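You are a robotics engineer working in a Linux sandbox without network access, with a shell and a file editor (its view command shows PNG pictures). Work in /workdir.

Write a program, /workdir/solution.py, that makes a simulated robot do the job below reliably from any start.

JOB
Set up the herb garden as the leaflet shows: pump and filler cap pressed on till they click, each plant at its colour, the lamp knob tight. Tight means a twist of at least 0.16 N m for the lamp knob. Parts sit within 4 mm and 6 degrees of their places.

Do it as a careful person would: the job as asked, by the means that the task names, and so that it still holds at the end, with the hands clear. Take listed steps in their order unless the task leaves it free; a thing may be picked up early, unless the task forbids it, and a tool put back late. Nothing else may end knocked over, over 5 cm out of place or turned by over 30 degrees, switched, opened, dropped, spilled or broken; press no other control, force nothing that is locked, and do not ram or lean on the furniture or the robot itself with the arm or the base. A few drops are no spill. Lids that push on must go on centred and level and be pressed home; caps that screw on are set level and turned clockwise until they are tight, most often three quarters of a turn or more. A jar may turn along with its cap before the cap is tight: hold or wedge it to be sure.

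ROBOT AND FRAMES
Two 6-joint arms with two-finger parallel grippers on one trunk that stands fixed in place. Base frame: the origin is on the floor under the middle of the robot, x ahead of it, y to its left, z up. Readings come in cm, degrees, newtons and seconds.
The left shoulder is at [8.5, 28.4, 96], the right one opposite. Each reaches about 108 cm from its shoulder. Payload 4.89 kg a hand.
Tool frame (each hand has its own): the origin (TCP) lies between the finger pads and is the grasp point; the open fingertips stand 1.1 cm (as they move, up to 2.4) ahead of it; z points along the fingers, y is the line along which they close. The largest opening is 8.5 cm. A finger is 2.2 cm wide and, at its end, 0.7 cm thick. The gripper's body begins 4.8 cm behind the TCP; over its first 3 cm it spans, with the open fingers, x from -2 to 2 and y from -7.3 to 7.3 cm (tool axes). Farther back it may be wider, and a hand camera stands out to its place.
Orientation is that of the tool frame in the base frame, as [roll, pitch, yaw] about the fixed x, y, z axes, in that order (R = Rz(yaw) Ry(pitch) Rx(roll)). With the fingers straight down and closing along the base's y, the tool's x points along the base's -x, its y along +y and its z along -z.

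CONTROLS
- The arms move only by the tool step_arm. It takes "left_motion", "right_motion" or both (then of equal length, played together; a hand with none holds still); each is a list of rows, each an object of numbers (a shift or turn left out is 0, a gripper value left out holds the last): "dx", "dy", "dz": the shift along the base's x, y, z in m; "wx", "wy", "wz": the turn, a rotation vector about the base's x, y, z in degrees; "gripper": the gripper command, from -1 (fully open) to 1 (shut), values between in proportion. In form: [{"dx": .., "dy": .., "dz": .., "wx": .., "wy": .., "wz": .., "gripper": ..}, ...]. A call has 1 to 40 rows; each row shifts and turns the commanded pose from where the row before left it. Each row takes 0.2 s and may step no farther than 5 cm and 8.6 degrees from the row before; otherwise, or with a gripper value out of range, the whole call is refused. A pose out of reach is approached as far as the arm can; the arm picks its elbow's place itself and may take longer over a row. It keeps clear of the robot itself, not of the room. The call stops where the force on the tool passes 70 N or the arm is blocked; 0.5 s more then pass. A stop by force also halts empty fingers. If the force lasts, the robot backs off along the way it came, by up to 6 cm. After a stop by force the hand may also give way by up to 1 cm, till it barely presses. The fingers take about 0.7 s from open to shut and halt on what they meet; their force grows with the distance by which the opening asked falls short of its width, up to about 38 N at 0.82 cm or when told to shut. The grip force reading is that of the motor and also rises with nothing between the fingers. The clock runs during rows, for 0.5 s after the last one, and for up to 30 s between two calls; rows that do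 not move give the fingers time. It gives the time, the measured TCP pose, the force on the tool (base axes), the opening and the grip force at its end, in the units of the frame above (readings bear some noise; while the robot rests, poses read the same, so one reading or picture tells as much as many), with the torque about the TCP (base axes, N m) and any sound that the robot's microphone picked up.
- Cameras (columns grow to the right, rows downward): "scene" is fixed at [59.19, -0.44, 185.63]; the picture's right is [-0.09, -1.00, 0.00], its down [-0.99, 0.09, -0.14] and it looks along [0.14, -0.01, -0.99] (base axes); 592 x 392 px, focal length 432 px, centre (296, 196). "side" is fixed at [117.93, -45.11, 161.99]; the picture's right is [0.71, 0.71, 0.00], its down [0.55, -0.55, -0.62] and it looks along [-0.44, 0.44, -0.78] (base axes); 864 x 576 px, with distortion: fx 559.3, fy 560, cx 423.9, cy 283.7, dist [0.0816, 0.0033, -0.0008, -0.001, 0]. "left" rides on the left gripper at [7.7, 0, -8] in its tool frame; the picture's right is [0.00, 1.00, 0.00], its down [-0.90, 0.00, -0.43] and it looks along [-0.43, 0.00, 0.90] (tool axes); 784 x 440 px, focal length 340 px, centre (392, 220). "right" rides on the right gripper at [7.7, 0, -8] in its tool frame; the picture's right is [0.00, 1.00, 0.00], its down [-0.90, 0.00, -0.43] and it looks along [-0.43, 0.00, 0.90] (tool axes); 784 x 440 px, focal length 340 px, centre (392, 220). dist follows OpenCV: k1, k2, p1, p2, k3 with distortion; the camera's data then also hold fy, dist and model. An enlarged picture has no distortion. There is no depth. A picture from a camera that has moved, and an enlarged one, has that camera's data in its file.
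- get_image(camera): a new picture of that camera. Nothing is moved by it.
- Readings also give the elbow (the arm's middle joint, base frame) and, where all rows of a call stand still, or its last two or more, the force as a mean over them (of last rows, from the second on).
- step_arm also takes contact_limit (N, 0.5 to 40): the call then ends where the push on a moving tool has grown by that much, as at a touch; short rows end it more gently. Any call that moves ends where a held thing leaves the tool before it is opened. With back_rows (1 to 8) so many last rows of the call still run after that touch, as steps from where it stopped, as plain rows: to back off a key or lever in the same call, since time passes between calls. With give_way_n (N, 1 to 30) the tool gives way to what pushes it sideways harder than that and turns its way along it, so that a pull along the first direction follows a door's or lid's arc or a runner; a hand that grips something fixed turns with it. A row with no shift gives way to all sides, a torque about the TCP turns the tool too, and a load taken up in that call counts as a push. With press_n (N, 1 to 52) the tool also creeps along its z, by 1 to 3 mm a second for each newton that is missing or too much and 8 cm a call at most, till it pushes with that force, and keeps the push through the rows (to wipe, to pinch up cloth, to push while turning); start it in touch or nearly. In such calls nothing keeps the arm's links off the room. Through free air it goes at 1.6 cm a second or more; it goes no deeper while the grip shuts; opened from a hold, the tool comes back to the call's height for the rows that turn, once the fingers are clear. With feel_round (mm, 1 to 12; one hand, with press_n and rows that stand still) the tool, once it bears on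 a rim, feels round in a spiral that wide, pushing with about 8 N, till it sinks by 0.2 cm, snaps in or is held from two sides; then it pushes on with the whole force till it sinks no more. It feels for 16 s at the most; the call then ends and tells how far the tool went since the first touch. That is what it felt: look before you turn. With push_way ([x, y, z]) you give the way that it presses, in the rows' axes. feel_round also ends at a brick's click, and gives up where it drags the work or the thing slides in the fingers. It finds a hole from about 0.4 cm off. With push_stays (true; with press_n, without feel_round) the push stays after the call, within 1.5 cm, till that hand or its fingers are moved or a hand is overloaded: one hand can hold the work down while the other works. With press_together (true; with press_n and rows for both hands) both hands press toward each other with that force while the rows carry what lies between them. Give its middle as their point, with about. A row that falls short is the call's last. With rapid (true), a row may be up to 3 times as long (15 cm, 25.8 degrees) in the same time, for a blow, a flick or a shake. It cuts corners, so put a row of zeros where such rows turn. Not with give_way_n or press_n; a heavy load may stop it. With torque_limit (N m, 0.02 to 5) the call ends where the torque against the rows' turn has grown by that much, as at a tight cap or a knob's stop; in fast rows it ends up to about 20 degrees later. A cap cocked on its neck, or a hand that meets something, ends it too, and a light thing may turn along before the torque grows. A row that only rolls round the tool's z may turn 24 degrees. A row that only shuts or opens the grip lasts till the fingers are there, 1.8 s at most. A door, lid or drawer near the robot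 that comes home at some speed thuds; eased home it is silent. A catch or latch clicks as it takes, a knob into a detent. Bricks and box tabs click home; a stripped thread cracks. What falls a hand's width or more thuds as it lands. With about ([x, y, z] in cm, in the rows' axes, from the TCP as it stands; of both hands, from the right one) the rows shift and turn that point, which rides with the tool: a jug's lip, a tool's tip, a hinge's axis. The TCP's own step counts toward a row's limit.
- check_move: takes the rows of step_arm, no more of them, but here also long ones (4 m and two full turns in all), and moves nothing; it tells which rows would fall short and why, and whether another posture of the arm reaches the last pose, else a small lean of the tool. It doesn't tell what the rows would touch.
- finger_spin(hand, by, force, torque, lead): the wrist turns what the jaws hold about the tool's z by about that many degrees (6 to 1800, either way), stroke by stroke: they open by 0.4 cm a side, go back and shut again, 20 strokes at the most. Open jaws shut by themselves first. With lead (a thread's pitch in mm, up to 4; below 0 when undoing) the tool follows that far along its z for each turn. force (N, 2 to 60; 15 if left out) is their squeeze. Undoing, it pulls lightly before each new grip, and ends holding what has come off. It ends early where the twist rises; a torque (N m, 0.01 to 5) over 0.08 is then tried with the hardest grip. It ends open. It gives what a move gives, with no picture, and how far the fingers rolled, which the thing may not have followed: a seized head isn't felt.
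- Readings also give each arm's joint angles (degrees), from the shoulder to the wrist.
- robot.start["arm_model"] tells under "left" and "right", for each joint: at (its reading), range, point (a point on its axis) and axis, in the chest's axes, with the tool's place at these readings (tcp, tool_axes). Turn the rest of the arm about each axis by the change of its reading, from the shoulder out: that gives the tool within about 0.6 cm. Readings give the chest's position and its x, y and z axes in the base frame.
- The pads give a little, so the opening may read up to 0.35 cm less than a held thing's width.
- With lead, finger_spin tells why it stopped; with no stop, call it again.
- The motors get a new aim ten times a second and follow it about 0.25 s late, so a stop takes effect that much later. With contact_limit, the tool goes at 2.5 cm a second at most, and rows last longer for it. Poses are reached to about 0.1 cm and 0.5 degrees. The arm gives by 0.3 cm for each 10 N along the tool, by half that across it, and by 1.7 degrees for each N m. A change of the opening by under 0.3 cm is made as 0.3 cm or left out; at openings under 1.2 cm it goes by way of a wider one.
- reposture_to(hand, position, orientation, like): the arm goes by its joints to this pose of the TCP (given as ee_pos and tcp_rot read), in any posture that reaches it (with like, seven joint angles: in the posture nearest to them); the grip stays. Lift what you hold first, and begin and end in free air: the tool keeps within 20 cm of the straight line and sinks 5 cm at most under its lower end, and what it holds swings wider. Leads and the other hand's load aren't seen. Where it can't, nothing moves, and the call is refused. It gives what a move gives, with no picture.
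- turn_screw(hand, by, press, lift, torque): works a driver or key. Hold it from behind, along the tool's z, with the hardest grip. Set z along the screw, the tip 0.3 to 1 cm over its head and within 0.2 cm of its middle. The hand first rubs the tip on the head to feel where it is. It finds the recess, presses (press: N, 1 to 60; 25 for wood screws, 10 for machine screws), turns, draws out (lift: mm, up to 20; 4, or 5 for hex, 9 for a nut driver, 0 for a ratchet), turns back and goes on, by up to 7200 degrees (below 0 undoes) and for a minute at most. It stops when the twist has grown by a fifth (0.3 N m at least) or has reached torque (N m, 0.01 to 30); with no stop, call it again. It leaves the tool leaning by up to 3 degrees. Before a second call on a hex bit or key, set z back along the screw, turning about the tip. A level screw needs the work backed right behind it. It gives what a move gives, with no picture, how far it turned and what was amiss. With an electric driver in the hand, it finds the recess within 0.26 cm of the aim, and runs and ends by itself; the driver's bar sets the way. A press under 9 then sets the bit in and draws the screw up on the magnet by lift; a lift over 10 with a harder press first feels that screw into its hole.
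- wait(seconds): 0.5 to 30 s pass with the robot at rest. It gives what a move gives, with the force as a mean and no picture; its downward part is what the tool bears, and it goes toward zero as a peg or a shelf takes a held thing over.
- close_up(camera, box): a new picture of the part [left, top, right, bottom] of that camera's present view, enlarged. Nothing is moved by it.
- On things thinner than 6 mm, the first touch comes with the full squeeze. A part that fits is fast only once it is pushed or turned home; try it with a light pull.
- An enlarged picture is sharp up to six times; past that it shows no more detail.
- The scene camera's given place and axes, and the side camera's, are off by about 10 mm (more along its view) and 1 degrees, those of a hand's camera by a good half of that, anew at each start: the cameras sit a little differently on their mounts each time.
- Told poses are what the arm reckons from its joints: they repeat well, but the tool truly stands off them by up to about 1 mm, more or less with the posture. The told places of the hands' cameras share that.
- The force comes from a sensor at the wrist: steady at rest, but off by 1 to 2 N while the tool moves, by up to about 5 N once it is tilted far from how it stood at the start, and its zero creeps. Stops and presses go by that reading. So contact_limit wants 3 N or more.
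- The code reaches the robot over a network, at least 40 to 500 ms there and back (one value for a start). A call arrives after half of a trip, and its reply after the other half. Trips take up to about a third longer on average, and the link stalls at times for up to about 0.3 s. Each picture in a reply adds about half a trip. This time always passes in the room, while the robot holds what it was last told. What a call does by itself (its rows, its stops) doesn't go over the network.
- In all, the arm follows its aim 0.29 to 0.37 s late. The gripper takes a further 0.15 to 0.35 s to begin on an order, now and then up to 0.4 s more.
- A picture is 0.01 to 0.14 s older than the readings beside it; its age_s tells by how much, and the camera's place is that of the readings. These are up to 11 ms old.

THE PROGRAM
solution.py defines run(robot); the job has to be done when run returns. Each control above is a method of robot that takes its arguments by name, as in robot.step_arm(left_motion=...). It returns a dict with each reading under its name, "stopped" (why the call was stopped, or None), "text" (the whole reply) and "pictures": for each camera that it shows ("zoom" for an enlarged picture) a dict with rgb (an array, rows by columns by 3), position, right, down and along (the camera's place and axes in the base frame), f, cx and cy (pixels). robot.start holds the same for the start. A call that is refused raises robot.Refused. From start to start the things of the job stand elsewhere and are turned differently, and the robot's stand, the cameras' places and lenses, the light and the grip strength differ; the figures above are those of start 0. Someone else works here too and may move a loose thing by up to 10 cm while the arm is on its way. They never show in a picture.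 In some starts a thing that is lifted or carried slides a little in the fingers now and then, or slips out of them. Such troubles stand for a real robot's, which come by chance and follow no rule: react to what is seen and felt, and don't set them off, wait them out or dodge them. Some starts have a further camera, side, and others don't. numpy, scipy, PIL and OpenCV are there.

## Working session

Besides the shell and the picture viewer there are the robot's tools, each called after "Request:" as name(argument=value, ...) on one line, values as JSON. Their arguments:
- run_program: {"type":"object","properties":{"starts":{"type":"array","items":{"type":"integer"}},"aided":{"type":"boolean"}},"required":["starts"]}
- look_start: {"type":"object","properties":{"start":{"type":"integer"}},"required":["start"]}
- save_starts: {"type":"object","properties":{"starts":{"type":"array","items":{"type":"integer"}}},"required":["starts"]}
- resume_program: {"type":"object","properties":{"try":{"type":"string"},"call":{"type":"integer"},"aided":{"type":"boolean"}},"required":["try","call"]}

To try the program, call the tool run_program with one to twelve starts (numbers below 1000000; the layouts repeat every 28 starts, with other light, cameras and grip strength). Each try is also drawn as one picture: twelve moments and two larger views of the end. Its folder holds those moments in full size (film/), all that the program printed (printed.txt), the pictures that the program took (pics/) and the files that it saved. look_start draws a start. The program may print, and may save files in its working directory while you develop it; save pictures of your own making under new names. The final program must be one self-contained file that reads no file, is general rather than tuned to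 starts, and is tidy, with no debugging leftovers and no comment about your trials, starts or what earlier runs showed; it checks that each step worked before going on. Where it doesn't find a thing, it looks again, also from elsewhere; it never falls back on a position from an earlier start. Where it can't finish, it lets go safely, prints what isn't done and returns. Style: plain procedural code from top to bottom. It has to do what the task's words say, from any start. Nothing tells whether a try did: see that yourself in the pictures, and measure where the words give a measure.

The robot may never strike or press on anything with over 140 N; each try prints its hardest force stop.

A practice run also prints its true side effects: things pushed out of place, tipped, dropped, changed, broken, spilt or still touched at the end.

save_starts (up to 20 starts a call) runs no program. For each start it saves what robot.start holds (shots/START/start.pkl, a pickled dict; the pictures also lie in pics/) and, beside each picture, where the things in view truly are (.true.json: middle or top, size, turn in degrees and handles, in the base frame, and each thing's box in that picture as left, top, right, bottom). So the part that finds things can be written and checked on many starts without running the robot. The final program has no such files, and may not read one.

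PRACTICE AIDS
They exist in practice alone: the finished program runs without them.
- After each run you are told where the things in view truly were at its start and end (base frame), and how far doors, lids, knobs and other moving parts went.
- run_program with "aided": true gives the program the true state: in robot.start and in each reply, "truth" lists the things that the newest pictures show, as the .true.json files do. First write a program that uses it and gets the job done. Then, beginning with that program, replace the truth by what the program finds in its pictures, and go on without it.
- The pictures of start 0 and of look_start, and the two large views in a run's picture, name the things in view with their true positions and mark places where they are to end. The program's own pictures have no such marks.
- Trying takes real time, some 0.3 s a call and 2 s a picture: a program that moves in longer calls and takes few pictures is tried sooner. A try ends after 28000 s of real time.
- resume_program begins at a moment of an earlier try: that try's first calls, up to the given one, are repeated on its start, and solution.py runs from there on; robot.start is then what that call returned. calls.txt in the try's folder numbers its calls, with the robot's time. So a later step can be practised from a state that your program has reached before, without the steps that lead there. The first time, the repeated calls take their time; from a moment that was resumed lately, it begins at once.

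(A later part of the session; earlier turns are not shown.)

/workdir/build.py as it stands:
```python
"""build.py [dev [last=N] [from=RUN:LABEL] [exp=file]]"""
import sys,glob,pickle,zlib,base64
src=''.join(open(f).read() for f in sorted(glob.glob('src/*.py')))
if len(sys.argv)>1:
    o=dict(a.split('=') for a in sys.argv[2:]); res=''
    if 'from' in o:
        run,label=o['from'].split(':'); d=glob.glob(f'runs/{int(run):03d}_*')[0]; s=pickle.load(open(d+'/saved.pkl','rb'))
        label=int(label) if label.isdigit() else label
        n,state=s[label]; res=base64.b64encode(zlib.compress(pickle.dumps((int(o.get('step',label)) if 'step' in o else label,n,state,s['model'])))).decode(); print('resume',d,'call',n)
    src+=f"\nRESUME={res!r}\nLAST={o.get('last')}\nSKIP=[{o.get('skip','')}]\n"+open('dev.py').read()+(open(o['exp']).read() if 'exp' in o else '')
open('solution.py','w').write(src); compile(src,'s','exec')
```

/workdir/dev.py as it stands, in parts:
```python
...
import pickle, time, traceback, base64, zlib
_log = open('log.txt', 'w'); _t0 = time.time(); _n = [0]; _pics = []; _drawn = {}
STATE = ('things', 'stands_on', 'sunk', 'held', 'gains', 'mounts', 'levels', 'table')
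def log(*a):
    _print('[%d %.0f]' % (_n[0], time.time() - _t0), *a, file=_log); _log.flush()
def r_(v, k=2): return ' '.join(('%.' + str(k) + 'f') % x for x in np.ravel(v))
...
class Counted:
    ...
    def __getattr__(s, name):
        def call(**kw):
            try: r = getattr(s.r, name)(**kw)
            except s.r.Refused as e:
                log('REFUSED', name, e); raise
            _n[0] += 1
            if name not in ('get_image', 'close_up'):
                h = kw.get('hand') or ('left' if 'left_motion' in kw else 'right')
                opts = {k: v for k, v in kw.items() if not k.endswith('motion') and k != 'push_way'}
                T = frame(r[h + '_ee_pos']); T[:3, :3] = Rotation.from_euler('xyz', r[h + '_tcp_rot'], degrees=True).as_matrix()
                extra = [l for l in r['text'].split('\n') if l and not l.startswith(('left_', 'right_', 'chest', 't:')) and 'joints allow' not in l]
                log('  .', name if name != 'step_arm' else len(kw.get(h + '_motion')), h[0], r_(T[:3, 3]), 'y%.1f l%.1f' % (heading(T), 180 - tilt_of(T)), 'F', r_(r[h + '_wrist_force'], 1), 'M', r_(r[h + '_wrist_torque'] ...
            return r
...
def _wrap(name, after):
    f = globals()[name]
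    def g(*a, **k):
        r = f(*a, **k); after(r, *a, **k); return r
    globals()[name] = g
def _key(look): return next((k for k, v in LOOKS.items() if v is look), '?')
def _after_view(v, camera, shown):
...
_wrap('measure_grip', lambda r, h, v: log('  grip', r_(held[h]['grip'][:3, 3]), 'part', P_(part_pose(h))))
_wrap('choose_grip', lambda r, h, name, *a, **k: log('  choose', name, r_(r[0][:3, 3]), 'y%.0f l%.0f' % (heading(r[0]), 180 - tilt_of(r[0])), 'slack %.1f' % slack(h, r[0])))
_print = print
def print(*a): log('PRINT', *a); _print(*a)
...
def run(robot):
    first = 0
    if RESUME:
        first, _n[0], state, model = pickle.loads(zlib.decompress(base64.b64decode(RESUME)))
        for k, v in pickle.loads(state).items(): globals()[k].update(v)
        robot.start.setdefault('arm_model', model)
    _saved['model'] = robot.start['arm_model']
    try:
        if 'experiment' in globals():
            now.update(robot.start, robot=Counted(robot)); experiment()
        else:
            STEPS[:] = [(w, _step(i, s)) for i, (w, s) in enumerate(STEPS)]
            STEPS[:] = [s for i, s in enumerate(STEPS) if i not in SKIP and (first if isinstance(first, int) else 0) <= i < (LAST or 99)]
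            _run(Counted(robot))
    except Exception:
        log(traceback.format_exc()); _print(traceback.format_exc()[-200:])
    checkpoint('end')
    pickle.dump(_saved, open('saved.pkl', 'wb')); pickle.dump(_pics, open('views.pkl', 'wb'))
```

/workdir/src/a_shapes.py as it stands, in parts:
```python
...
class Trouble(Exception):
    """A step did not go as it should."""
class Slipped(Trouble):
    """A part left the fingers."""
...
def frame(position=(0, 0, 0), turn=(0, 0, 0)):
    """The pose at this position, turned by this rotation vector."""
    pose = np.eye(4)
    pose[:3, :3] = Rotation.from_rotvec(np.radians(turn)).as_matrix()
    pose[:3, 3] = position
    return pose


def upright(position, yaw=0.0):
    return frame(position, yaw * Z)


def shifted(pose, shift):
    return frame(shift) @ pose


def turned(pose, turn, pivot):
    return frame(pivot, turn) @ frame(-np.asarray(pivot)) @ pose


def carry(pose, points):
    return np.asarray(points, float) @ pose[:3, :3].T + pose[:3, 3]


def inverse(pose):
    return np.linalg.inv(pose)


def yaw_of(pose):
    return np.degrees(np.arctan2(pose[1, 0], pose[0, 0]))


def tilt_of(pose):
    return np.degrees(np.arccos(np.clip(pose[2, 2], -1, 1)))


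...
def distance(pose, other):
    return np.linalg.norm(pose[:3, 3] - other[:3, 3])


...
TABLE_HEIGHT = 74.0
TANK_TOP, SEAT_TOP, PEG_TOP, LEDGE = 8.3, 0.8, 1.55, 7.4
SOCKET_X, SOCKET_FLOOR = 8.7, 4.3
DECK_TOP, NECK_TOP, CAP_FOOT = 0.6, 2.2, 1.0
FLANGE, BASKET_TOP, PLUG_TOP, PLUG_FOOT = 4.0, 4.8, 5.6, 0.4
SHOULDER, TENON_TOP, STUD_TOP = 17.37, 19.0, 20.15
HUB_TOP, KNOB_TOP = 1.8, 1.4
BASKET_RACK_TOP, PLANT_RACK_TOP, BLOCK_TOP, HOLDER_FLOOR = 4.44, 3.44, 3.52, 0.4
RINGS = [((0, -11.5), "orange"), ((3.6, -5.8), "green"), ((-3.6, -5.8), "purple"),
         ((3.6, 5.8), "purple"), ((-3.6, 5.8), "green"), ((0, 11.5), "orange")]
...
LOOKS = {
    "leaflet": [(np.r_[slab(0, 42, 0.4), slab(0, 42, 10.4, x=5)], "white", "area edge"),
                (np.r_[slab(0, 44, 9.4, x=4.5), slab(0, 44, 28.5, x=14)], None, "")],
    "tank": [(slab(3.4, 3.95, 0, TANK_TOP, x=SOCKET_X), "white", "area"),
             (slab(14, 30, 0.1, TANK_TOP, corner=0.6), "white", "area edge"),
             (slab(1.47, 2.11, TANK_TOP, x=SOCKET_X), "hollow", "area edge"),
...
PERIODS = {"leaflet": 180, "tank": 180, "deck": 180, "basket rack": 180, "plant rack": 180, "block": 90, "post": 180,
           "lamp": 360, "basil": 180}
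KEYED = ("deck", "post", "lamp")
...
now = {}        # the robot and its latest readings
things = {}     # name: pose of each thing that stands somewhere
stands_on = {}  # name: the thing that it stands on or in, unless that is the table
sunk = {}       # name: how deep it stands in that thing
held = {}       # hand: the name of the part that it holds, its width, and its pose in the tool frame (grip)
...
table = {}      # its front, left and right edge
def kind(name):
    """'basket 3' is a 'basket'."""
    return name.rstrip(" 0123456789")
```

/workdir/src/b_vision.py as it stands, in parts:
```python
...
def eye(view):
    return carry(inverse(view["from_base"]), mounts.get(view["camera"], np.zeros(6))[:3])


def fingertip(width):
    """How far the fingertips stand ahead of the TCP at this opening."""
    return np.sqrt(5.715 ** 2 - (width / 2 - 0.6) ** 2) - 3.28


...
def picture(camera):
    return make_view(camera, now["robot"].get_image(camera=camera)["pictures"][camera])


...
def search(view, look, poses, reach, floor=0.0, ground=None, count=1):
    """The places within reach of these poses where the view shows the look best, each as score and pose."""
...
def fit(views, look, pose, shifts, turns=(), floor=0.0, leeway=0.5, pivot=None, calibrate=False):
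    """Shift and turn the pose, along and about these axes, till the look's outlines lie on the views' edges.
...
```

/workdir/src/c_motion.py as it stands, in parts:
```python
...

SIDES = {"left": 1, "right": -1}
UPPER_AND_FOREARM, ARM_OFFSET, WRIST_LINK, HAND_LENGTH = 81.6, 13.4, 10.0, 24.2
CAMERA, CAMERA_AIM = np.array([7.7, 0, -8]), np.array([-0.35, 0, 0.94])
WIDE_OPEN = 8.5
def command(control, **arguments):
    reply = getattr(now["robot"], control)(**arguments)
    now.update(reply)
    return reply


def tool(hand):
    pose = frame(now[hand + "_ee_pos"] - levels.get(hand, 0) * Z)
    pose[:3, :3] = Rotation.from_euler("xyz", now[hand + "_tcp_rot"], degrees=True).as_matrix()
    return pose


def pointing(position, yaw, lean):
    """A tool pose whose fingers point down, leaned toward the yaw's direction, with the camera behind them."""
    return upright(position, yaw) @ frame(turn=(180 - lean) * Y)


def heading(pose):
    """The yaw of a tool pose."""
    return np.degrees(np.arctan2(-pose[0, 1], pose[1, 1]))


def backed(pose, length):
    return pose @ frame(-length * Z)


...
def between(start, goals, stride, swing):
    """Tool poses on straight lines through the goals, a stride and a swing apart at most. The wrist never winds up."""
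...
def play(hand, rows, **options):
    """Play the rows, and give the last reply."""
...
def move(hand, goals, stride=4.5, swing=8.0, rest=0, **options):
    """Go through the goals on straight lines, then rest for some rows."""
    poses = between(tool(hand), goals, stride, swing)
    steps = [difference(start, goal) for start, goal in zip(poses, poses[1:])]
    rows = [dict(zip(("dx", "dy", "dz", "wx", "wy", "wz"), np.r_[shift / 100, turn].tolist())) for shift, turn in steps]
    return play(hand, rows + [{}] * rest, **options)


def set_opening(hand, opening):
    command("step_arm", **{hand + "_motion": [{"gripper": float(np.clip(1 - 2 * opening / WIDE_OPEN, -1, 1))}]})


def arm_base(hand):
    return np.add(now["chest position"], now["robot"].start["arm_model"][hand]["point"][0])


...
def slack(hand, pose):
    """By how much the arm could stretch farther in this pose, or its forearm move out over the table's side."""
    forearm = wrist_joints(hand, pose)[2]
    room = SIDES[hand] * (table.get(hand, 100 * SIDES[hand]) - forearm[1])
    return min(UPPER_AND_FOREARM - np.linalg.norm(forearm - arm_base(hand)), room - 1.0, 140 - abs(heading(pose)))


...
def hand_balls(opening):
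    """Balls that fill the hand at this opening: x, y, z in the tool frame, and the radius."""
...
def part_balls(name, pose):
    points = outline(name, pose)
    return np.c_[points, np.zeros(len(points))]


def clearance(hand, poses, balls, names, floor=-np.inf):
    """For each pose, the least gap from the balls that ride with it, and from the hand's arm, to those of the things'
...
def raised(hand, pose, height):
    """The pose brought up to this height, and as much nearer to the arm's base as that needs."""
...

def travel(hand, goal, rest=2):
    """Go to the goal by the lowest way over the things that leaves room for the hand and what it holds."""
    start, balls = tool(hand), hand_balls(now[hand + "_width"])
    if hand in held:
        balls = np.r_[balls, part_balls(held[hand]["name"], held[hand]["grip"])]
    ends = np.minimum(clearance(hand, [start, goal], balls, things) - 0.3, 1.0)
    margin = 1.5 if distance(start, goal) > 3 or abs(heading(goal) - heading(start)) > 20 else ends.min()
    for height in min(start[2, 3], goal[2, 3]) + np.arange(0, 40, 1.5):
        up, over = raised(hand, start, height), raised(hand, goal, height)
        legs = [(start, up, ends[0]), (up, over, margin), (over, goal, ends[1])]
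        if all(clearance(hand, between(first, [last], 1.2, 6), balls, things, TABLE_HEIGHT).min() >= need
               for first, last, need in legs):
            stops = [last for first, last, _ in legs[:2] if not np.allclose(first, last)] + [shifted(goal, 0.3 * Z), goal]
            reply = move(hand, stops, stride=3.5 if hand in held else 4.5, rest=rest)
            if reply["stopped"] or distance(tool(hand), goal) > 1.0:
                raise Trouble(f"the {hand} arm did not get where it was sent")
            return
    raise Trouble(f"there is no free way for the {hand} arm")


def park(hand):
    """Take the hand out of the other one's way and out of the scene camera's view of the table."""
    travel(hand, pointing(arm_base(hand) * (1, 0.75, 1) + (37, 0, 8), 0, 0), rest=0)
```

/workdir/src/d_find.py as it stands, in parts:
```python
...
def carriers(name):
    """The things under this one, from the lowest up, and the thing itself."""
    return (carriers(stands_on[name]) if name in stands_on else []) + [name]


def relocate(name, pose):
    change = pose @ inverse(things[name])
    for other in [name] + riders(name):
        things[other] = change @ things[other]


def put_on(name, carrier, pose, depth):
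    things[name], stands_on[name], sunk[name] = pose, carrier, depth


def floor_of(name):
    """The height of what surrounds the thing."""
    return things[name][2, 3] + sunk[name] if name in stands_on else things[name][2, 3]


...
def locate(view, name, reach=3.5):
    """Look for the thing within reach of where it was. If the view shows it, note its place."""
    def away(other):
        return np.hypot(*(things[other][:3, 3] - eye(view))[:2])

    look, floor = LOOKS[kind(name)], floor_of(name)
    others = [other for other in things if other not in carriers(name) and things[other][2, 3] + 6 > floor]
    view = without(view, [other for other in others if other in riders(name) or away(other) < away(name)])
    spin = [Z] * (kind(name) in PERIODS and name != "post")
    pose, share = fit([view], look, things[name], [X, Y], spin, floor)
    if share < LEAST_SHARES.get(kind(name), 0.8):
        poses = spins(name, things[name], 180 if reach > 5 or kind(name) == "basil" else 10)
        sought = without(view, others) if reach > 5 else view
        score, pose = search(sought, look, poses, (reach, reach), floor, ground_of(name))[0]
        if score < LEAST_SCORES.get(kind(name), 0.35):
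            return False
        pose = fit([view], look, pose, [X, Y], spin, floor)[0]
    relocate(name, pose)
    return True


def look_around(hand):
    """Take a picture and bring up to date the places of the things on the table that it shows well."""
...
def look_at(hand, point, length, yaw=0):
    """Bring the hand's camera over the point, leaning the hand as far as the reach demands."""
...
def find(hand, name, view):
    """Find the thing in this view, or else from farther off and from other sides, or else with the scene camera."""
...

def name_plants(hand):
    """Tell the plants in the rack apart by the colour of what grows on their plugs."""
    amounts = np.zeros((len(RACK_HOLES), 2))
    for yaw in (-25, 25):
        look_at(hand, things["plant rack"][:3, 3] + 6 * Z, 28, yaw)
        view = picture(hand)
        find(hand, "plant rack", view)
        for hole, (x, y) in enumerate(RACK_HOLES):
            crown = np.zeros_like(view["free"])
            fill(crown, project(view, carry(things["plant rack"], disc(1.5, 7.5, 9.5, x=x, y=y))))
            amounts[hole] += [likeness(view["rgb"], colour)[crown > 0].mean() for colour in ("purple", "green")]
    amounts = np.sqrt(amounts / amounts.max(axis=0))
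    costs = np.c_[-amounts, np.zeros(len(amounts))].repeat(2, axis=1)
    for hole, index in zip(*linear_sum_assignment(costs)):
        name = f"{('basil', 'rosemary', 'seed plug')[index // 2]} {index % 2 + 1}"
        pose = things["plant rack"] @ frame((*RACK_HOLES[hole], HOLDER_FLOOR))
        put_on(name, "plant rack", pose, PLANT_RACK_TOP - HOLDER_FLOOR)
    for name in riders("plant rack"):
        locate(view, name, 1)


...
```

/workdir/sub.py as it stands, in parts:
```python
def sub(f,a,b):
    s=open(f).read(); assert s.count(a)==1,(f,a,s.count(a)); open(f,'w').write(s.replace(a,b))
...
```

```bash
cd /workdir; cat sub.py; cat > /tmp/ed.py <<'EOF'
from sub import *
# ---- motion: the idle hand is always parked
sub(C, '''SIDES = {"left": 1, "right": -1}
''', '''SIDES = {"left": 1, "right": -1}
OTHER = {"left": "right", "right": "left"}
''')
sub(C, '''    reply = getattr(now["robot"], control)(**arguments)
    now.update(reply)
''', '''    reply = getattr(now["robot"], control)(**arguments)
    now.update(reply, clicks=now.get("clicks", 0) + ("snap" in str(reply.get("heard"))))
''')
sub(C, '''def travel(hand, goal, rest=2):
    """Go to the goal by the lowest way over the things that leaves room for the hand and what it holds."""
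    start''', '''def go_over(hand, goal, rest):
    """Go to the goal by the lowest way over the things that leaves room for the hand and what it holds."""
    start''')
sub(C, '''    travel(hand, pointing(arm_base(hand) * (1, 0.75, 1) + (37, 0, 8), 0, 0), rest=0)
''', '''    place = pointing(arm_base(hand) * (1, 0.75, 1) + (37, 0, 8), 0, 0)
    if distance(tool(hand), place) > 1.5:
        go_over(hand, place, 0)


def travel(hand, goal, rest=2):
    """Only one hand works at a time: the other one is parked first."""
    park(OTHER[hand])
    now["hand"] = hand
    go_over(hand, goal, rest)
''')
# ---- finding
sub(D, '''    spin = [Z] * (kind(name) in PERIODS and name != "post")
''', '''    spin = [Z] * (kind(name) in PERIODS and name != "post")
    if name == "lamp" and name in stands_on:
        spin.append(things[name][:3, 1])
''')
sub(D, '''            name_plants(hand)
            park(hand)
''', '''            name_plants(hand)
''')
EOF
python3 /tmp/ed.py
cat > src/e_handle.py <<'EOF'
# ---------------------------------------------------------------- handling parts

# How a part is gripped: where along its x; the yaws of the hand with the part's width there; the height of the
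# fingertips on it; how far behind the tips the pads bear; the spare opening; and the hand's leans that will do.
GRIPS = {
    "pump": (0, {0: 3.6}, 1.3, 1.0, 1.4, (0, 5, 10, 15, 20, 25, 30)),
    "deck": (0, {-45: 2.9, -15: 2.9, 15: 2.9, 45: 2.9}, 0.8, 0.6, 1.6, (0, 4, 8, 12, 16, 20)),
    "cap": (0, {0: 3.65}, 0.2, 0.55, 1.4, (0, 5, 10, 15, 20, 25)),
    "basket": (0, {0: 3.6}, FLANGE + 0.15, 0.35, 1.0, (0, 5, 10)),
    "basil": (0, dict.fromkeys(range(-60, 61, 15), 2.2), 4.55, 0.6, 2.4, (30, 24, 18)),
    "rosemary": (0, {0: 2.2}, 4.55, 0.6, 2.0, (0, 6, 12, 18, 24, 30)),
    "seed plug": (0, {0: 2.2}, 4.55, 0.6, 2.0, (0, 6, 12, 18, 24, 30)),
    "dome": (0, {0: 4.3}, 1.7, 1.0, 1.2, (0, 6, 12, 18, 24, 30)),
    "post": (0, {0: 2.0, 90: 1.4}, 13.0, 1.1, 2.4, (25, 30, 35, 40, 45, 50, 55, 60)),
    "lamp": (-3.2, {0: 2.6}, 0.25, 0.6, 2.0, (0, 5, 10, 15)),
    "knob": (0, {0: 2.75}, 0.3, 0.55, 1.4, (0, 6, 12, 18, 24, 30)),
}


def alike(pose, period):
    return [pose @ upright((0, 0, 0), yaw) for yaw in range(0, 360, period)]


def fitting(name, goal):
    """The poses in which the part sits in its place as well as in this one."""
    return alike(goal, PERIODS[name] if name in KEYED else 15)


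def goal_on(carrier, place):
    pose = things[carrier] @ place
    return upright(pose[:3, 3], yaw_of(pose))


def others_than(name):
    return [other for other in things if name not in carriers(other)]


def best_of(hand, poses, balls, names, floor, rise):
    """The cost and the index of the best of these tool poses. The hand also needs room up to the rise above it."""
    costs = np.full(len(poses), np.inf)
    for index, pose in enumerate(poses):
        ways = [pose, shifted(pose, rise / 2 * Z), shifted(pose, rise * Z), backed(pose, 2), backed(pose, 5)]
        spare = min(slack(hand, ways[0]), slack(hand, ways[2]))
        gap = clearance(hand, ways, balls, names, floor).min() if spare > 0.2 else -1
        if gap > 0.05:
            costs[index] = 1.5 / min(gap, 2.0) + 0.5 / min(spare, 2.0) + abs(heading(pose)) / 150
    return costs.min(), int(np.argmin(costs))


def choose_grip(hand, name, goal, depth):
    """The best grip, if any, for taking the part and for bringing it to the goal: its tool pose, width and opening."""
    x, widths, height, bearing, spare, leans = GRIPS[kind(name)]
    if name == "knob" and goal[2, 3] > TABLE_HEIGHT + SHOULDER:
        leans = (0,)
    best, least = None, np.inf
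    for lean in leans:
        for yaw, width in widths.items():
            up = height + bearing * np.cos(np.radians(lean)) + 1.1 * abs(np.sin(np.radians(lean)))
            grip = backed(pointing((x, 0, up), yaw, lean), fingertip(width) - bearing)
            balls = hand_balls(width + spare)
            picks = [pose @ grip for pose in alike(things[name], PERIODS.get(kind(name), 15))]
            places = [pose @ grip for pose in fitting(name, goal)]
            cost, index = best_of(hand, picks, balls, others_than(name), floor_of(name), sunk.get(name, 0) + 1.5)
            cost += abs(lean - leans[0]) / 15 + abs(yaw) / 30
            if cost < least:
                cost += best_of(hand, places, balls, others_than(name), goal[2, 3] + depth, depth + 2)[0]
            if cost < least:
                best, least = (picks[index], width, width + spare), cost
    return best


def choose_hand(name, goal, depth):
    """A hand, if any, that can take the part and bring it to the goal. The one on the part's side goes first."""
    hands = sorted(SIDES, key=lambda hand: -SIDES[hand] * things[name][1, 3])
    return next((hand for hand in hands if choose_grip(hand, name, goal, depth)), None)


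def see(hand, name):
    """Take a picture and measure the thing and what it stands on. Gives how far it is from where it was thought."""
    before = things[name]
    view = look_around(hand)
    for other in carriers(name):
        view = find(hand, other, view)
    return distance(before, things[name])


def take_hold(hand, name, goal, depth):
    """Look at the part from just above, go down to it and shut the fingers on it. Gives its pose in the tool frame."""
    settled = False
    for _ in range(5):
        choice = choose_grip(hand, name, goal, depth)
        if not choice:
            raise Trouble(f"the {hand} hand has no room or reach to grip the {name}")
        pose, width, opening = choice
        if settled and distance(tool(hand), pose) < 10:
            break
        if abs(now[hand + "_width"] - opening) > 0.3:
            set_opening(hand, opening)
        travel(hand, backed(pose, 8))
        settled = see(hand, name) < 1.5
    travel(hand, backed(pose, 5), rest=0)
    if move(hand, [pose], stride=0.3, rest=2, contact_limit=7)["stopped"]:
        raise Trouble(f"the fingers met something on their way down to the {name}")
    set_opening(hand, width - 0.45 if kind(name) == "dome" else 0)
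    if abs(now[hand + "_width"] - width) > 0.35:
        set_opening(hand, opening)
        raise Trouble(f"the fingers did not close on the {name}")
    if name in KEYED:
        return inverse(tool(hand)) @ things[name]
    grip = inverse(tool(hand)) @ upright(things[name][:3, 3], heading(tool(hand)))
    return shifted(grip, -grip[1, 3] * Y)


def pick_up(hand, name, goal, depth):
    grip = take_hold(hand, name, goal, depth)
    held[hand] = {"name": name, "grip": grip, "width": now[hand + "_width"],
                  "origin": (stands_on.pop(name, None), things.pop(name), sunk.get(name, 0))}
    move(hand, [shifted(tool(hand), (sunk.pop(name, 0) + 1.2) * Z)], stride=0.8)


def part_pose(hand):
    return tool(hand) @ held[hand]["grip"]


def measure_grip(hand, view):
    """See how the part sits in the fingers, in which it may have slid or turned."""
    name = held[hand]["name"]
    squeezed = held[hand]["width"] / 4.34 if kind(name) == "dome" else 1
    look = [(points * (1, squeezed, 1), colour, use) for points, colour, use in LOOKS[kind(name)]]
    spin = [Z] * (name in KEYED)
    pose, share = fit([view], look, part_pose(hand), [X, Y], spin, leeway=0.4)
    if share < 0.75 or distance(pose, part_pose(hand)) > 0.2:
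        tilts = [X, Y] * (kind(name) != "dome")
        slid, more = fit([view], look, pose, [X, Y, Z], tilts + spin, leeway=0.4, pivot=carry(tool(hand), 1.5 * Z))
        if more > share + 0.1:
            pose, share = slid, more
    if share > 0.5:
        held[hand]["grip"] = inverse(tool(hand)) @ pose


def tool_for(hand, goal, depth):
    """The best tool pose that has the held part at the goal."""
    name = held[hand]["name"]
    poses = [pose @ inverse(held[hand]["grip"]) for pose in fitting(name, goal)]
    cost, index = best_of(hand, [shifted(pose, 0.5 * Z) for pose in poses], hand_balls(now[hand + "_width"] + 1),
                          things, goal[2, 3] + depth, depth + 0.5)
    if cost == np.inf:
        raise Trouble(f"there is no room or reach to set the {name} in its place")
    return poses[index]


def hover(hand, carrier, place, depth, height):
    """Hold the part this high over its place and measure both. Gives the tool pose that has the part in its place."""
    for _ in range(3):
        before = goal_on(carrier, place)
        travel(hand, raised(hand, shifted(tool_for(hand, before, depth), height * Z), 0))
        view = picture(hand)
        measure_grip(hand, view)
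        name, root = held[hand]["name"], carriers(carrier)[0]
        if name == "knob":
            find(hand, "lamp", view)
        elif name not in ("deck", "lamp"):
            find(hand, root, view)
        if distance(before, goal_on(carrier, place)) < 1:
            break
    return tool_for(hand, goal_on(carrier, place), depth)


def lower(hand, goal, height, force=4):
    """Come down on the goal from this height till the part touches. Gives how much too high it then stands."""
    move(hand, [shifted(goal, height * Z)], stride=1.5, rest=2)
    move(hand, [shifted(goal, -0.35 * Z)], stride=0.12, contact_limit=force)
    return tool(hand)[2, 3] - goal[2, 3]


def press(hand, force, **options):
    """Push the part down with this force, then ease off."""
    play(hand, [{}] * 10, press_n=force, push_way=[0, 0, -1], **options)
    move(hand, [shifted(tool(hand), 0.025 * force * Z)], stride=0.3)


def let_go(hand):
    """Open the fingers and draw the hand back."""
    name = held.pop(hand)["name"]
    set_opening(hand, min(now[hand + "_width"], max(GRIPS[kind(name)][1].values())) + GRIPS[kind(name)][4])
    move(hand, [backed(tool(hand), 3), raised(hand, backed(tool(hand), 8), 0)], stride=1.5, rest=2)


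def set_down(hand, carrier, pose, depth):
    """Set the held part down at this pose: on the table, or so deep in the carrier."""
    name = held[hand]["name"]
    travel(hand, raised(hand, shifted(tool_for(hand, pose, depth), (depth + 2) * Z), 0))
    measure_grip(hand, picture(hand))
    lower(hand, tool_for(hand, pose, depth), depth + 1)
    things[name] = upright(pose[:3, 3], yaw_of(part_pose(hand)))
    if carrier:
        put_on(name, carrier, things[name], depth)
    let_go(hand)


def bring_nearer(name, goal, depth):
    """Move the part to a free spot of the table from which a hand can bring it to the goal."""
    start = things[name]
    spots = [upright((x, y, TABLE_HEIGHT), yaw_of(start))
             for x in np.arange(table["front"] + 5, 90, 3) for y in np.arange(-36, 37, 3)]
    gaps = clearance(None, spots, part_balls(name, np.eye(4)), others_than(name))
    costs = [20 / np.clip(gap, 0.1, 7) + np.hypot(spot[0, 3] - 60, spot[1, 3]) / 10 for spot, gap in zip(spots, gaps)]
    for index in np.argsort(costs)[:30]:
        things[name] = spots[index]
        onward = choose_hand(name, goal, depth)
        things[name] = start
        hand = onward and choose_hand(name, spots[index], 0)
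        if hand:
            pick_up(hand, name, spots[index], 0)
            return set_down(hand, None, spots[index], 0)
    raise Trouble(f"no hand can bring the {name} to its place")


def fetch(name, goal, depth):
    """Pick the part up with a hand that can bring it to the goal, and give that hand."""
    if not choose_hand(name, goal, depth):
        bring_nearer(name, goal, depth)
    hand = choose_hand(name, goal, depth)
    pick_up(hand, name, goal, depth)
    return hand


def recover(hand):
    """Find the part that has left the fingers."""
    part = held.pop(hand)
    name, (carrier, pose, depth) = part["name"], part["origin"]
    things[name] = pose
    if carrier:
        put_on(name, carrier, pose, depth)
    set_opening(hand, part["width"] + GRIPS[kind(name)][4])
    move(hand, [backed(tool(hand), 6)], stride=1.5)


def sits(hand, name):
    """Whether a picture shows the part where it has been put."""
    view = picture(hand)
    locate(view, carriers(name)[0])
    goal = things[name]
    found = locate(view, name, 1.5)
    now["off"] = np.r_[(inverse(goal) @ things[name])[:3, 3], found]
    return True


def install(name, carrier, place, depth, height, seat):
    """Bring a part to its place on the carrier, seat it, and see that it sits there. Gives the hand that did it."""
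    for attempt in range(6):
        try:
            if held and attempt % 2 == 0:
                set_down(now["hand"], *held[now["hand"]]["origin"])
            hand = now["hand"] if held else fetch(name, goal_on(carrier, place), depth)
            seat(hand, hover(hand, carrier, place, depth, height), depth)
            put_on(name, carrier, goal_on(carrier, place), depth)
            let_go(hand)
            if sits(hand, name):
                return hand
        except Slipped as trouble:
            print(f"{name}: {trouble}")
            recover(now["hand"])
        except Trouble as trouble:
            print(f"{name}: {trouble}")
            move(now["hand"], [raised(now["hand"], tool(now["hand"]), tool(now["hand"])[2, 3] + 3)], stride=1.0)
    raise Trouble(f"the {name} could not be put in its place")


EOF
cat > src/f_steps.py <<'EOF'
# ---------------------------------------------------------------- the steps

KNOB_TORQUE, PITCH_MM = 0.25, 1


def click_on(hand, goal, depth):
    """Press the part on till it clicks."""
    clicks = now["clicks"]
    high = lower(hand, goal, 2.0, 6)
    if high < 0.5:
        press(hand, 32)
    if now["clicks"] == clicks:
        press(hand, 38, feel_round=4)
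    if now["clicks"] == clicks:
        raise Trouble("it did not click")


def set_in(hand, goal, depth):
    """Lower the part into its place. Where it comes down on the rim, feel round for the way in."""
    if lower(hand, goal, depth + 0.6) > 0.4:
        press(hand, 9, feel_round=4)
        if tool(hand)[2, 3] - goal[2, 3] > 0.9:
            raise Trouble("it did not go in")


def fit_pump():
    install("pump", "tank", frame(SEAT_TOP * Z), 0, 9.5, click_on)


def fit_deck():
    place = frame(LEDGE * Z)
    look_at(now["hand"], things["tank"][:3, 3] + TANK_TOP * Z, 28)
    find(now["hand"], "tank", picture(now["hand"]))
    for _ in range(3):
        hand = install("deck", "tank", place, 0, 2.8, lambda hand, goal, _: set_in(hand, goal, TANK_TOP - LEDGE))
        things["deck"], share = fit([picture(hand)], LOOKS["deck"], things["deck"], [X, Y, Z], [X, Y, Z])
        if share > 0.8 and tilt_of(things["deck"]) < 0.8 and abs(things["deck"][2, 3] - TABLE_HEIGHT - LEDGE) < 0.25:
            break
    else:
        raise Trouble("the deck does not lie flat in the tank")
    # From here on the tank is measured by the deck's rings.
    del things["pump"], stands_on["pump"], stands_on["deck"]
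    things["deck"] = upright((*things["deck"][:2, 3], TABLE_HEIGHT + LEDGE), yaw_of(things["tank"]))
    put_on("tank", "deck", things["deck"] @ inverse(place), 0)


def reach_to_stud(hand, tank):
    """The hand's spare reach where it holds the knob straight over the post of a tank that stands there."""
    return slack(hand, pointing(carry(tank, (SOCKET_X, 0, SOCKET_FLOOR + STUD_TOP + 4)), 0, 0))


def free_spot():
    """The best free place to which the tank can slide, so that a hand reaches straight down onto its post."""
    start, balls, others = things["tank"], part_balls("tank", np.eye(4)), others_than("deck")
    spots = [upright((x, y, TABLE_HEIGHT), yaw) for x in np.arange(table["front"] + 8, start[0, 3] + 1, 1.0)
             for y in start[1, 3] + np.arange(-8, 8.1, 1.0) for yaw in (-8, 0, 8)]
    spots = [spot for spot in spots if max(reach_to_stud(hand, spot) for hand in SIDES) > 1]
    costs = [3 * (reach_to_stud("right", spot) < 1) + 4 / np.clip(gap, 0.1, 3) + distance(start, spot) / 10
             + abs(yaw_of(spot)) / 20 for spot, gap in zip(spots, clearance(None, spots, balls, others))]
    need = min(0.5, clearance(None, [start], balls, others)[0] - 0.1)
    for index in np.argsort(costs)[:200]:
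        for corner in (start, shifted(start, -5 * X), shifted(spots[index], 8 * X)):
            if clearance(None, between(start, [corner, spots[index]], 1, 2), balls, others).min() > need:
                return corner, spots[index]
    raise Trouble("there is no room to bring the tank within reach")


def pull_tank():
    """Slide the tank nearer by the deck's neck: the knob can only be turned from straight above."""
    for _ in range(4):
        if max(reach_to_stud(hand, things["tank"]) for hand in SIDES) > 0.3:
            return
        try:
            goal = free_spot()[1] @ frame(LEDGE * Z)
            hand = choose_hand("deck", goal, 0) or now["hand"]
            grip = take_hold(hand, "deck", goal, 0)
            way = [pose @ frame(LEDGE * Z) @ inverse(grip) for pose in free_spot()]
            held[hand] = {"name": "deck", "grip": grip, "width": now[hand + "_width"]}
            move(hand, way, stride=0.5, swing=1.5, contact_limit=15)
        except Trouble as trouble:
            print(f"tank: {trouble}")
        hand = now["hand"]
        if held:
            relocate("deck", upright((*part_pose(hand)[:2, 3], TABLE_HEIGHT + LEDGE), yaw_of(part_pose(hand))))
            let_go(hand)
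        see(hand, "deck")
    raise Trouble("the tank could not be brought within reach")


def fit_cap():
    install("cap", "deck", frame(CAP_FOOT * Z), 0, 3.5, click_on)


def fit_baskets():
    for number, ((x, y), _) in enumerate(RINGS, 1):
        install(f"basket {number}", "deck", frame((x, y, DECK_TOP - FLANGE)), FLANGE, FLANGE + 2, set_in)


def fit_plants():
    depth = BASKET_TOP - PLUG_FOOT
    for plant, colour in (("basil", "purple"), ("rosemary", "green"), ("seed plug", "orange")):
        baskets = [f"basket {number}" for number, ring in enumerate(RINGS, 1) if ring[1] == colour]
        for number, basket in enumerate(baskets, 1):
            install(f"{plant} {number}", basket, frame(PLUG_FOOT * Z), depth, depth + 1.5, set_in)


def fit_domes():
    for number, ((x, y), _) in enumerate([ring for ring in RINGS if ring[1] == "orange"], 1):
        install(f"dome {number}", "deck", frame((x, y, DECK_TOP)), 0, 4, lambda hand, goal, _: set_in(hand, goal, 2.0))


def fit_post():
    yaw = (yaw_of(things["block"]) + 45) % 90 - 45
    look_at("right", things["block"][:3, 3] + 8 * Z, 30, yaw)
    view = find("right", "block", picture("right"))
    poses = [things["block"] @ upright(HOLDER_FLOOR * Z, yaw) for yaw in (0, 90)]
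    shares = [fit([view], LOOKS["post"], pose, [X, Y], floor=floor_of("post"), leeway=0.3)[1] for pose in poses]
    things["post"] = poses[int(np.argmax(shares))]
    depth = TANK_TOP - SOCKET_FLOOR
    install("post", "tank", frame((SOCKET_X, 0, SOCKET_FLOOR)), depth, depth + 2.5, set_in)


def fit_lamp():
    seat = goal_on("post", frame(SHOULDER * Z))
    hand = choose_hand("lamp", seat, 0)
    if hand:
        pose, _, opening = choose_grip(hand, "lamp", seat, 0)
        set_opening(hand, opening)
        travel(hand, shifted(seat @ inverse(things["lamp"]) @ pose, Z))
        view = find(hand, "deck", picture(hand))
        things["post"] = fit([view], LOOKS["post"], things["post"], [X, Y], floor=floor_of("post") + SHOULDER - 7)[0]
    install("lamp", "post", frame(SHOULDER * Z), 0, 4.0, lambda hand, goal, _: set_in(hand, goal, STUD_TOP - SHOULDER))


def screw_on(hand, goal, depth):
    """Set the knob on the stud and turn it till it is down and stays put under the full twist."""
    grip = held[hand]["grip"]
    if lower(hand, goal, 2.0) > 0.8:
        press(hand, 8, feel_round=3)
    knob, tight = part_pose(hand), 0
    for _ in range(12):
        reply = command("finger_spin", hand=hand, by=720, force=20, torque=KNOB_TORQUE, lead=PITCH_MM)
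        knob, share = fit([picture(hand)], LOOKS["knob"], knob, [X, Y, Z])
        if share < 0.5:
            raise Slipped("the knob came off the stud")
        down = knob[2, 3] - (goal @ grip)[2, 3] < 0.3
        tight = tight + 1 if down and "torque asked" in str(reply["stopped"]) else 0
        if tight >= 2 and reply["fingers rolled"] < 20:
            return
        move(hand, [upright(knob[:3, 3], yaw_of(goal @ grip)) @ inverse(grip)], stride=0.3, rest=2)
    raise Trouble("the knob did not get tight")


def fit_knob():
    install("knob", "lamp", frame(HUB_TOP * Z), 0, 5.0, screw_on)


STEPS = [("finding the parts", survey), ("the pump", fit_pump), ("the deck", fit_deck), ("pull", pull_tank),
         ("the cap", fit_cap), ("the baskets", fit_baskets), ("the plants", fit_plants), ("the domes", fit_domes),
         ("the post", fit_post), ("the lamp", fit_lamp), ("the knob", fit_knob)]


def run(robot):
    now.update(robot.start, robot=robot)
    for _, step in STEPS:
        step()
    park(now["hand"])
EOF
python3 - <<'EOF'
s=open('dev.py').read()
s=s.replace("_wrap('choose_grip', lambda r, h, name, *a, **k: log('  choose', name, r_(r[0][:3, 3]), 'y%.0f l%.0f' % (heading(r[0]), 180 - tilt_of(r[0])), 'slack %.1f' % slack(h, r[0])))",
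"_wrap('take_hold', lambda r, h, name, *a, **k: log('  HOLD', name, r_(tool(h)[:3, 3]), 'y%.0f l%.0f' % (heading(tool(h)), 180 - tilt_of(tool(h))), 'slack %.1f' % slack(h, tool(h)), 'w', now[h + '_width']))")
s=s.replace("""            _n[0] += 1
""","""            _n[0] += 1
            if name == 'get_image':
                for t in r.get('truth') or []:
                    if not any(k['name'] == t['name'] and np.linalg.norm(np.subtract(k['centre'], t['centre'])) < 0.6 for k in _truth):
                        _truth.append(t); log('    TRUTH', t['name'], t['centre'], t['yaw'], 'tilt', t['tilt'])
""")
s=s.replace("_log = open(","_truth = []\n_log = open(")
s=s.replace("    first = 0\n","    first = 0; _truth.extend(robot.start.get('truth') or [])\n")
s=s.replace("        robot.start.setdefault('arm_model', model)\n","        robot.start.setdefault('arm_model', model); now.update(clicks=0, hand='right')\n")
s=s.replace("def _key(look): return next((k for k, v in LOOKS.items() if v is look), '?')","def _key(look): return next((k for k, v in LOOKS.items() if v is look), None) or next((kind(h['name']) for h in held.values()), '?')")
open('dev.py','w').write(s)
EOF
python3 build.py dev; grep -n "deck\"\] = upright" src/f_steps.py
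```

```text
def sub(f,a,b):
    s=open(f).read(); assert s.count(a)==1,(f,a,s.count(a)); open(f,'w').write(s.replace(a,b))
A,B,C,D,E,F='src/a_shapes.py','src/b_vision.py','src/c_motion.py','src/d_find.py','src/e_handle.py','src/f_steps.py'
43:    things["deck"] = upright((*things["deck"][:2, 3], TABLE_HEIGHT + LEDGE), yaw_of(things["tank"]))
```

```bash
cd /workdir; python3 - <<'EOF'
from sub import *
sub(F,'TABLE_HEIGHT + LEDGE), yaw_of(things["tank"]))','TABLE_HEIGHT + LEDGE), yaw_of(things["deck"]))')
sub(E,'    locate(view, carriers(name)[0])\n','    locate(view, carriers(name)[0], 1)\n')
EOF
python3 build.py dev
cat > sm.sh <<'EOF'
#!/bin/bash
# sm.sh RUN... : short summary of a run
for r in "$@"; do d=$(ls -d runs/$(printf %03d $r)_*); echo "== $d"
python3 - $d/log.txt <<'PY'
import sys,re
L=open(sys.argv[1]).read().split('\n'); out=[]; high=''; q=''; hold=''
for l in L:
    m=re.match(r'\[(\d+) (\d+)\] *(.*)',l)
    if not m:
        if l.strip() and 'Error' in l or 'Trouble' in l or 'Slipped' in l: out.append('\n  !! '+l[:200])
        continue
    n,t,s=m.groups()
    if s.startswith('lower'): high+=s.split()[-1]+','
    elif s.startswith('fit'): q=re.search(r' q([\d.]+)',s).group(1)
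    elif s.startswith('HOLD'): hold=' '.join(s.split()[-6:-4])
    elif s.startswith('INSTALLED'):
        w=s.split(); v=[float(x) for x in w[-4:]]
        out.append('%s@%s h%s q%s o%.1f%s;'%(w[1][:4]+(w[2] if len(w)>6 else ''),n,high[:-1],q[1:] if q[0]=='0' else q,(v[0]**2+v[1]**2)**.5,'' if v[3] else ' NOTSEEN')); high=''
    elif s.startswith(('PRINT','REFUSED')): out.append('\n  %s %s\n '%(n,s[:160]))
    elif s.startswith('===== end'): out.append('\n  '+s+' real '+t)
print(' '.join(out))
PY
done
EOF
chmod +x sm.sh
```

```text
(no output)
```

Request:
run_program(starts=[2,3,4,5], aided=true)

```text
start 2: the program ran to its end; ended at 1102 s after 362 calls; force stops 0; side effects: none; picture: runs/021_start2/film.png
truly, at the start (base frame, cm): garden tank middle [91.6, 5.2, 78.1], turned -92.0 degrees; planting deck middle [68.8, 3.2, 75.1], turned -88.0 degrees; grow basket middle [70.3, 45.0, 76.9], turned -88.0 degrees; purple basil seedling middle [93.0, 42.9, 78.8], turned -83.0 degrees; grow basket middle [70.5, 38.8, 76.9], turned -88.0 degrees; purple basil seedling middle [88.2, 29.9, 78.8], turned -33.0 degrees; grow basket middle [70.8, 32.6, 76.9], turned -88.0 degrees; rosemary seedling middle [94.4, 30.6, 79.9], turned 17.0 degrees; grow basket middle [76.4, 45.2, 76.9], turned -88.0 degrees; rosemary seedling middle [87.5, 36.1, 79.9], turned 67.0 degrees; grow basket middle [76.7, 39.1, 76.9], turned -88.0 degrees; seed plug middle [86.8, 42.2, 77.2], turned 117.0 degrees; grow basket middle [77.0, 32.9, 76.9], turned -88.0 degrees; seed plug middle [93.7, 36.8, 77.2], turned 167.0 degrees; clear dome middle [93.7, -18.9, 75.8], turned -106.0 degrees; clear dome middle [91.8, -29.5, 75.8], turned -91.0 degrees
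truly, at the end (base frame, cm): garden tank middle [72.2, 3.4, 78.1], turned -90.0 degrees; planting deck middle [70.4, 3.4, 82.5], turned -91.0 degrees; grow basket middle [66.9, 9.3, 80.5], turned -91.0 degrees; purple basil seedling middle [74.1, 9.2, 82.8], turned 7.0 degrees; grow basket middle [66.8, -2.3, 80.5], turned -45.0 degrees; purple basil seedling middle [66.8, -2.4, 82.8], turned -48.0 degrees; grow basket middle [70.3, -8.0, 80.5], turned -135.0 degrees; rosemary seedling middle [73.9, -2.4, 83.9], turned 10.0 degrees; grow basket middle [70.5, 14.9, 80.5], turned -1.0 degrees; rosemary seedling middle [66.8, 9.2, 83.9], turned 60.0 degrees; grow basket middle [74.2, 9.2, 80.5], turned -46.0 degrees; seed plug middle [70.4, -8.1, 81.2], turned 109.0 degrees; grow basket middle [74.0, -2.4, 80.5], turned -45.0 degrees; seed plug middle [70.5, 14.9, 81.2], turned 160.0 degrees; clear dome middle [70.6, 14.9, 83.8], turned -106.0 degrees; clear dome middle [70.4, -8.1, 83.8], turned -93.0 degrees

start 3: the program ran to its end; ended at 935 s after 356 calls; force stops 0; side effects: none; picture: runs/021_start3/film.png
truly, at the start (base frame, cm): garden tank middle [89.4, 5.1, 78.1], turned -90.0 degrees; planting deck middle [72.2, 1.0, 75.1], turned -91.0 degrees; grow basket middle [67.7, 37.4, 76.9], turned -64.0 degrees; purple basil seedling middle [95.8, 43.8, 78.8], turned -81.0 degrees; grow basket middle [70.3, 31.8, 76.9], turned -64.0 degrees; purple basil seedling middle [91.5, 30.6, 78.8], turned -31.0 degrees; grow basket middle [73.0, 26.2, 76.9], turned -64.0 degrees; rosemary seedling middle [97.6, 31.6, 79.9], turned 19.0 degrees; grow basket middle [73.2, 40.0, 76.9], turned -64.0 degrees; rosemary seedling middle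 [90.6, 36.8, 79.9], turned 69.0 degrees; grow basket middle [75.9, 34.5, 76.9], turned -64.0 degrees; seed plug middle [89.6, 42.9, 77.2], turned 119.0 degrees; grow basket middle [78.6, 28.9, 76.9], turned -64.0 degrees; seed plug middle [96.7, 37.7, 77.2], turned 169.0 degrees; clear dome middle [95.7, -17.4, 75.8], turned -81.0 degrees; clear dome middle [94.6, -29.8, 75.8], turned -108.0 degrees
truly, at the end (base frame, cm): garden tank middle [75.4, -2.8, 78.1], turned -90.0 degrees; planting deck middle [73.7, -2.9, 82.5], turned -89.0 degrees; grow basket middle [70.0, 2.9, 80.5], turned -59.0 degrees; purple basil seedling middle [77.2, 2.9, 82.8], turned 6.0 degrees; grow basket middle [70.2, -8.7, 80.5], turned -47.0 degrees; purple basil seedling middle [70.3, -8.7, 82.8], turned -47.0 degrees; grow basket middle [73.8, -14.4, 80.5], turned 46.0 degrees; rosemary seedling middle [77.3, -8.7, 83.9], turned 11.0 degrees; grow basket middle [73.6, 8.6, 80.5], turned 30.0 degrees; rosemary seedling middle [70.0, 2.9, 83.9], turned 90.0 degrees; grow basket middle [77.3, 3.0, 80.5], turned -44.0 degrees; seed plug middle [73.8, -14.4, 81.2], turned 125.0 degrees; grow basket middle [77.4, -8.7, 80.5], turned -44.0 degrees; seed plug middle [73.6, 8.6, 81.2], turned 176.0 degrees; clear dome middle [73.6, 8.6, 83.8], turned -80.0 degrees; clear dome middle [73.8, -14.4, 83.8], turned -108.0 degrees
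knob: the part slipped out of the fingers
knob: the right hand has no room or reach to grip the knob
knob: no hand can bring the knob to its place
knob: no hand can bring the knob to its place
knob: no hand can bring the knob to its place
knob: no hand can bring the knob to its place
**k); after(r, *a, **k); return r
  File "solution.py", line 1116, in install
    raise Trouble(f"the {name} could not be put in its place")
<run_path>.Trouble: the knob could not be put in its place

start 4: the program ran to its end; ended at 669 s after 257 calls; force stops 0; side effects: none; picture: runs/021_start4/film.png
truly, at the start (base frame, cm): garden tank middle [93.0, 3.8, 78.1], turned -85.0 degrees; planting deck middle [73.1, 1.3, 75.1], turned -96.0 degrees; grow basket middle [65.7, 36.4, 76.9], turned -85.0 degrees; purple basil seedling middle [89.9, 41.3, 78.8], turned -83.0 degrees; grow basket middle [66.2, 30.2, 76.9], turned -85.0 degrees; purple basil seedling middle [85.3, 28.3, 78.8], turned -33.0 degrees; grow basket middle [66.7, 24.0, 76.9], turned -85.0 degrees; rosemary seedling middle [91.5, 29.0, 79.9], turned 17.0 degrees; grow basket middle [71.8, 36.9, 76.9], turned -85.0 degrees; rosemary seedling middle [84.5, 34.4, 79.9], turned 67.0 degrees; grow basket middle [72.4, 30.7, 76.9], turned -85.0 degrees; seed plug middle [83.8, 40.6, 77.2], turned 117.0 degrees; grow basket middle [72.9, 24.5, 76.9], turned -85.0 degrees; seed plug middle [90.7, 35.2, 77.2], turned 167.0 degrees; clear dome middle [94.2, -16.0, 75.8], turned -80.0 degrees; clear dome middle [93.0, -25.4, 75.8], turned -115.0 degrees
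truly, at the end (base frame, cm): garden tank middle [74.3, -0.3, 78.1], turned -90.0 degrees; planting deck middle [72.6, -0.4, 82.5], turned -90.0 degrees; grow basket middle [69.0, 5.4, 80.5], turned -90.0 degrees; purple basil seedling middle [90.0, 41.3, 78.8], turned -83.0 degrees; grow basket middle [69.1, -6.2, 80.5], turned -47.0 degrees; purple basil seedling middle [69.1, -6.1, 82.8], turned -36.0 degrees; grow basket middle [72.6, -11.8, 80.5], turned 45.0 degrees; rosemary seedling middle [91.4, 29.0, 79.9], turned 17.0 degrees; grow basket middle [72.6, 11.0, 80.5], turned 180.0 degrees; rosemary seedling middle [84.5, 34.4, 79.9], turned 67.0 degrees; grow basket middle [76.3, 5.4, 80.5], turned -45.0 degrees; seed plug middle [83.8, 40.5, 77.2], turned 117.0 degrees; grow basket middle [76.2, -6.2, 80.5], turned -45.0 degrees; seed plug middle [90.7, 35.2, 77.2], turned 167.0 degrees; clear dome middle [94.2, -16.0, 75.8], turned -80.0 degrees; clear dome middle [93.0, -25.4, 75.8], turned -115.0 degrees
basil 2: the fingers did not close on the basil 2
basil 2: the fingers did not close on the basil 2
basil 2: the fingers did not close on the basil 2
basil 2: the fingers did not close on the basil 2
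basil 2: the fingers did not close on the basil 2
basil 2: the fingers did not close on the basil 2
); after(r, *a, **k); return r
  File "solution.py", line 1116, in install
    raise Trouble(f"the {name} could not be put in its place")
<run_path>.Trouble: the basil 2 could not be put in its place

start 5: the program ran to its end; ended at 1128 s after 362 calls; force stops 0; side effects: none; picture: runs/021_start5/film.png
truly, at the start (base frame, cm): garden tank middle [91.0, 4.0, 78.1], turned -91.0 degrees; planting deck middle [71.0, 3.1, 75.1], turned -85.0 degrees; grow basket middle [70.2, 36.8, 76.9], turned -94.0 degrees; purple basil seedling middle [92.4, 37.0, 78.8], turned -91.0 degrees; grow basket middle [69.7, 30.6, 76.9], turned -94.0 degrees; purple basil seedling middle [85.9, 24.8, 78.8], turned -41.0 degrees; grow basket middle [69.3, 24.4, 76.9], turned -94.0 degrees; rosemary seedling middle [92.1, 24.6, 79.9], turned 9.0 degrees; grow basket middle [76.4, 36.3, 76.9], turned -94.0 degrees; rosemary seedling middle [86.1, 31.0, 79.9], turned 59.0 degrees; grow basket middle [75.9, 30.2, 76.9], turned -94.0 degrees; seed plug middle [86.2, 37.2, 77.2], turned 109.0 degrees; grow basket middle [75.5, 24.0, 76.9], turned -94.0 degrees; seed plug middle [92.3, 30.8, 77.2], turned 159.0 degrees; clear dome middle [92.9, -17.9, 75.8], turned -105.0 degrees; clear dome middle [92.9, -26.0, 75.8], turned -100.0 degrees
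truly, at the end (base frame, cm): garden tank middle [74.7, -0.8, 78.1], turned -90.0 degrees; planting deck middle [73.0, -0.8, 82.5], turned -90.0 degrees; grow basket middle [69.4, 4.9, 80.5], turned -89.0 degrees; purple basil seedling middle [76.7, 5.0, 82.8], turned -4.0 degrees; grow basket middle [69.6, -6.7, 80.5], turned -135.0 degrees; purple basil seedling middle [69.5, -6.7, 82.8], turned -45.0 degrees; grow basket middle [73.2, -12.3, 80.5], turned -45.0 degrees; rosemary seedling middle [76.8, -6.6, 83.9], turned 11.0 degrees; grow basket middle [73.0, 10.6, 80.5], turned -180.0 degrees; rosemary seedling middle [69.4, 4.9, 83.9], turned 60.0 degrees; grow basket middle [76.7, 5.0, 80.5], turned -135.0 degrees; seed plug middle [73.2, -12.3, 81.2], turned 110.0 degrees; grow basket middle [76.7, -6.6, 80.5], turned -135.0 degrees; seed plug middle [73.0, 10.6, 81.2], turned 160.0 degrees; clear dome middle [73.0, 10.7, 83.8], turned -105.0 degrees; clear dome middle [73.2, -12.3, 83.8], turned -102.0 degrees
```

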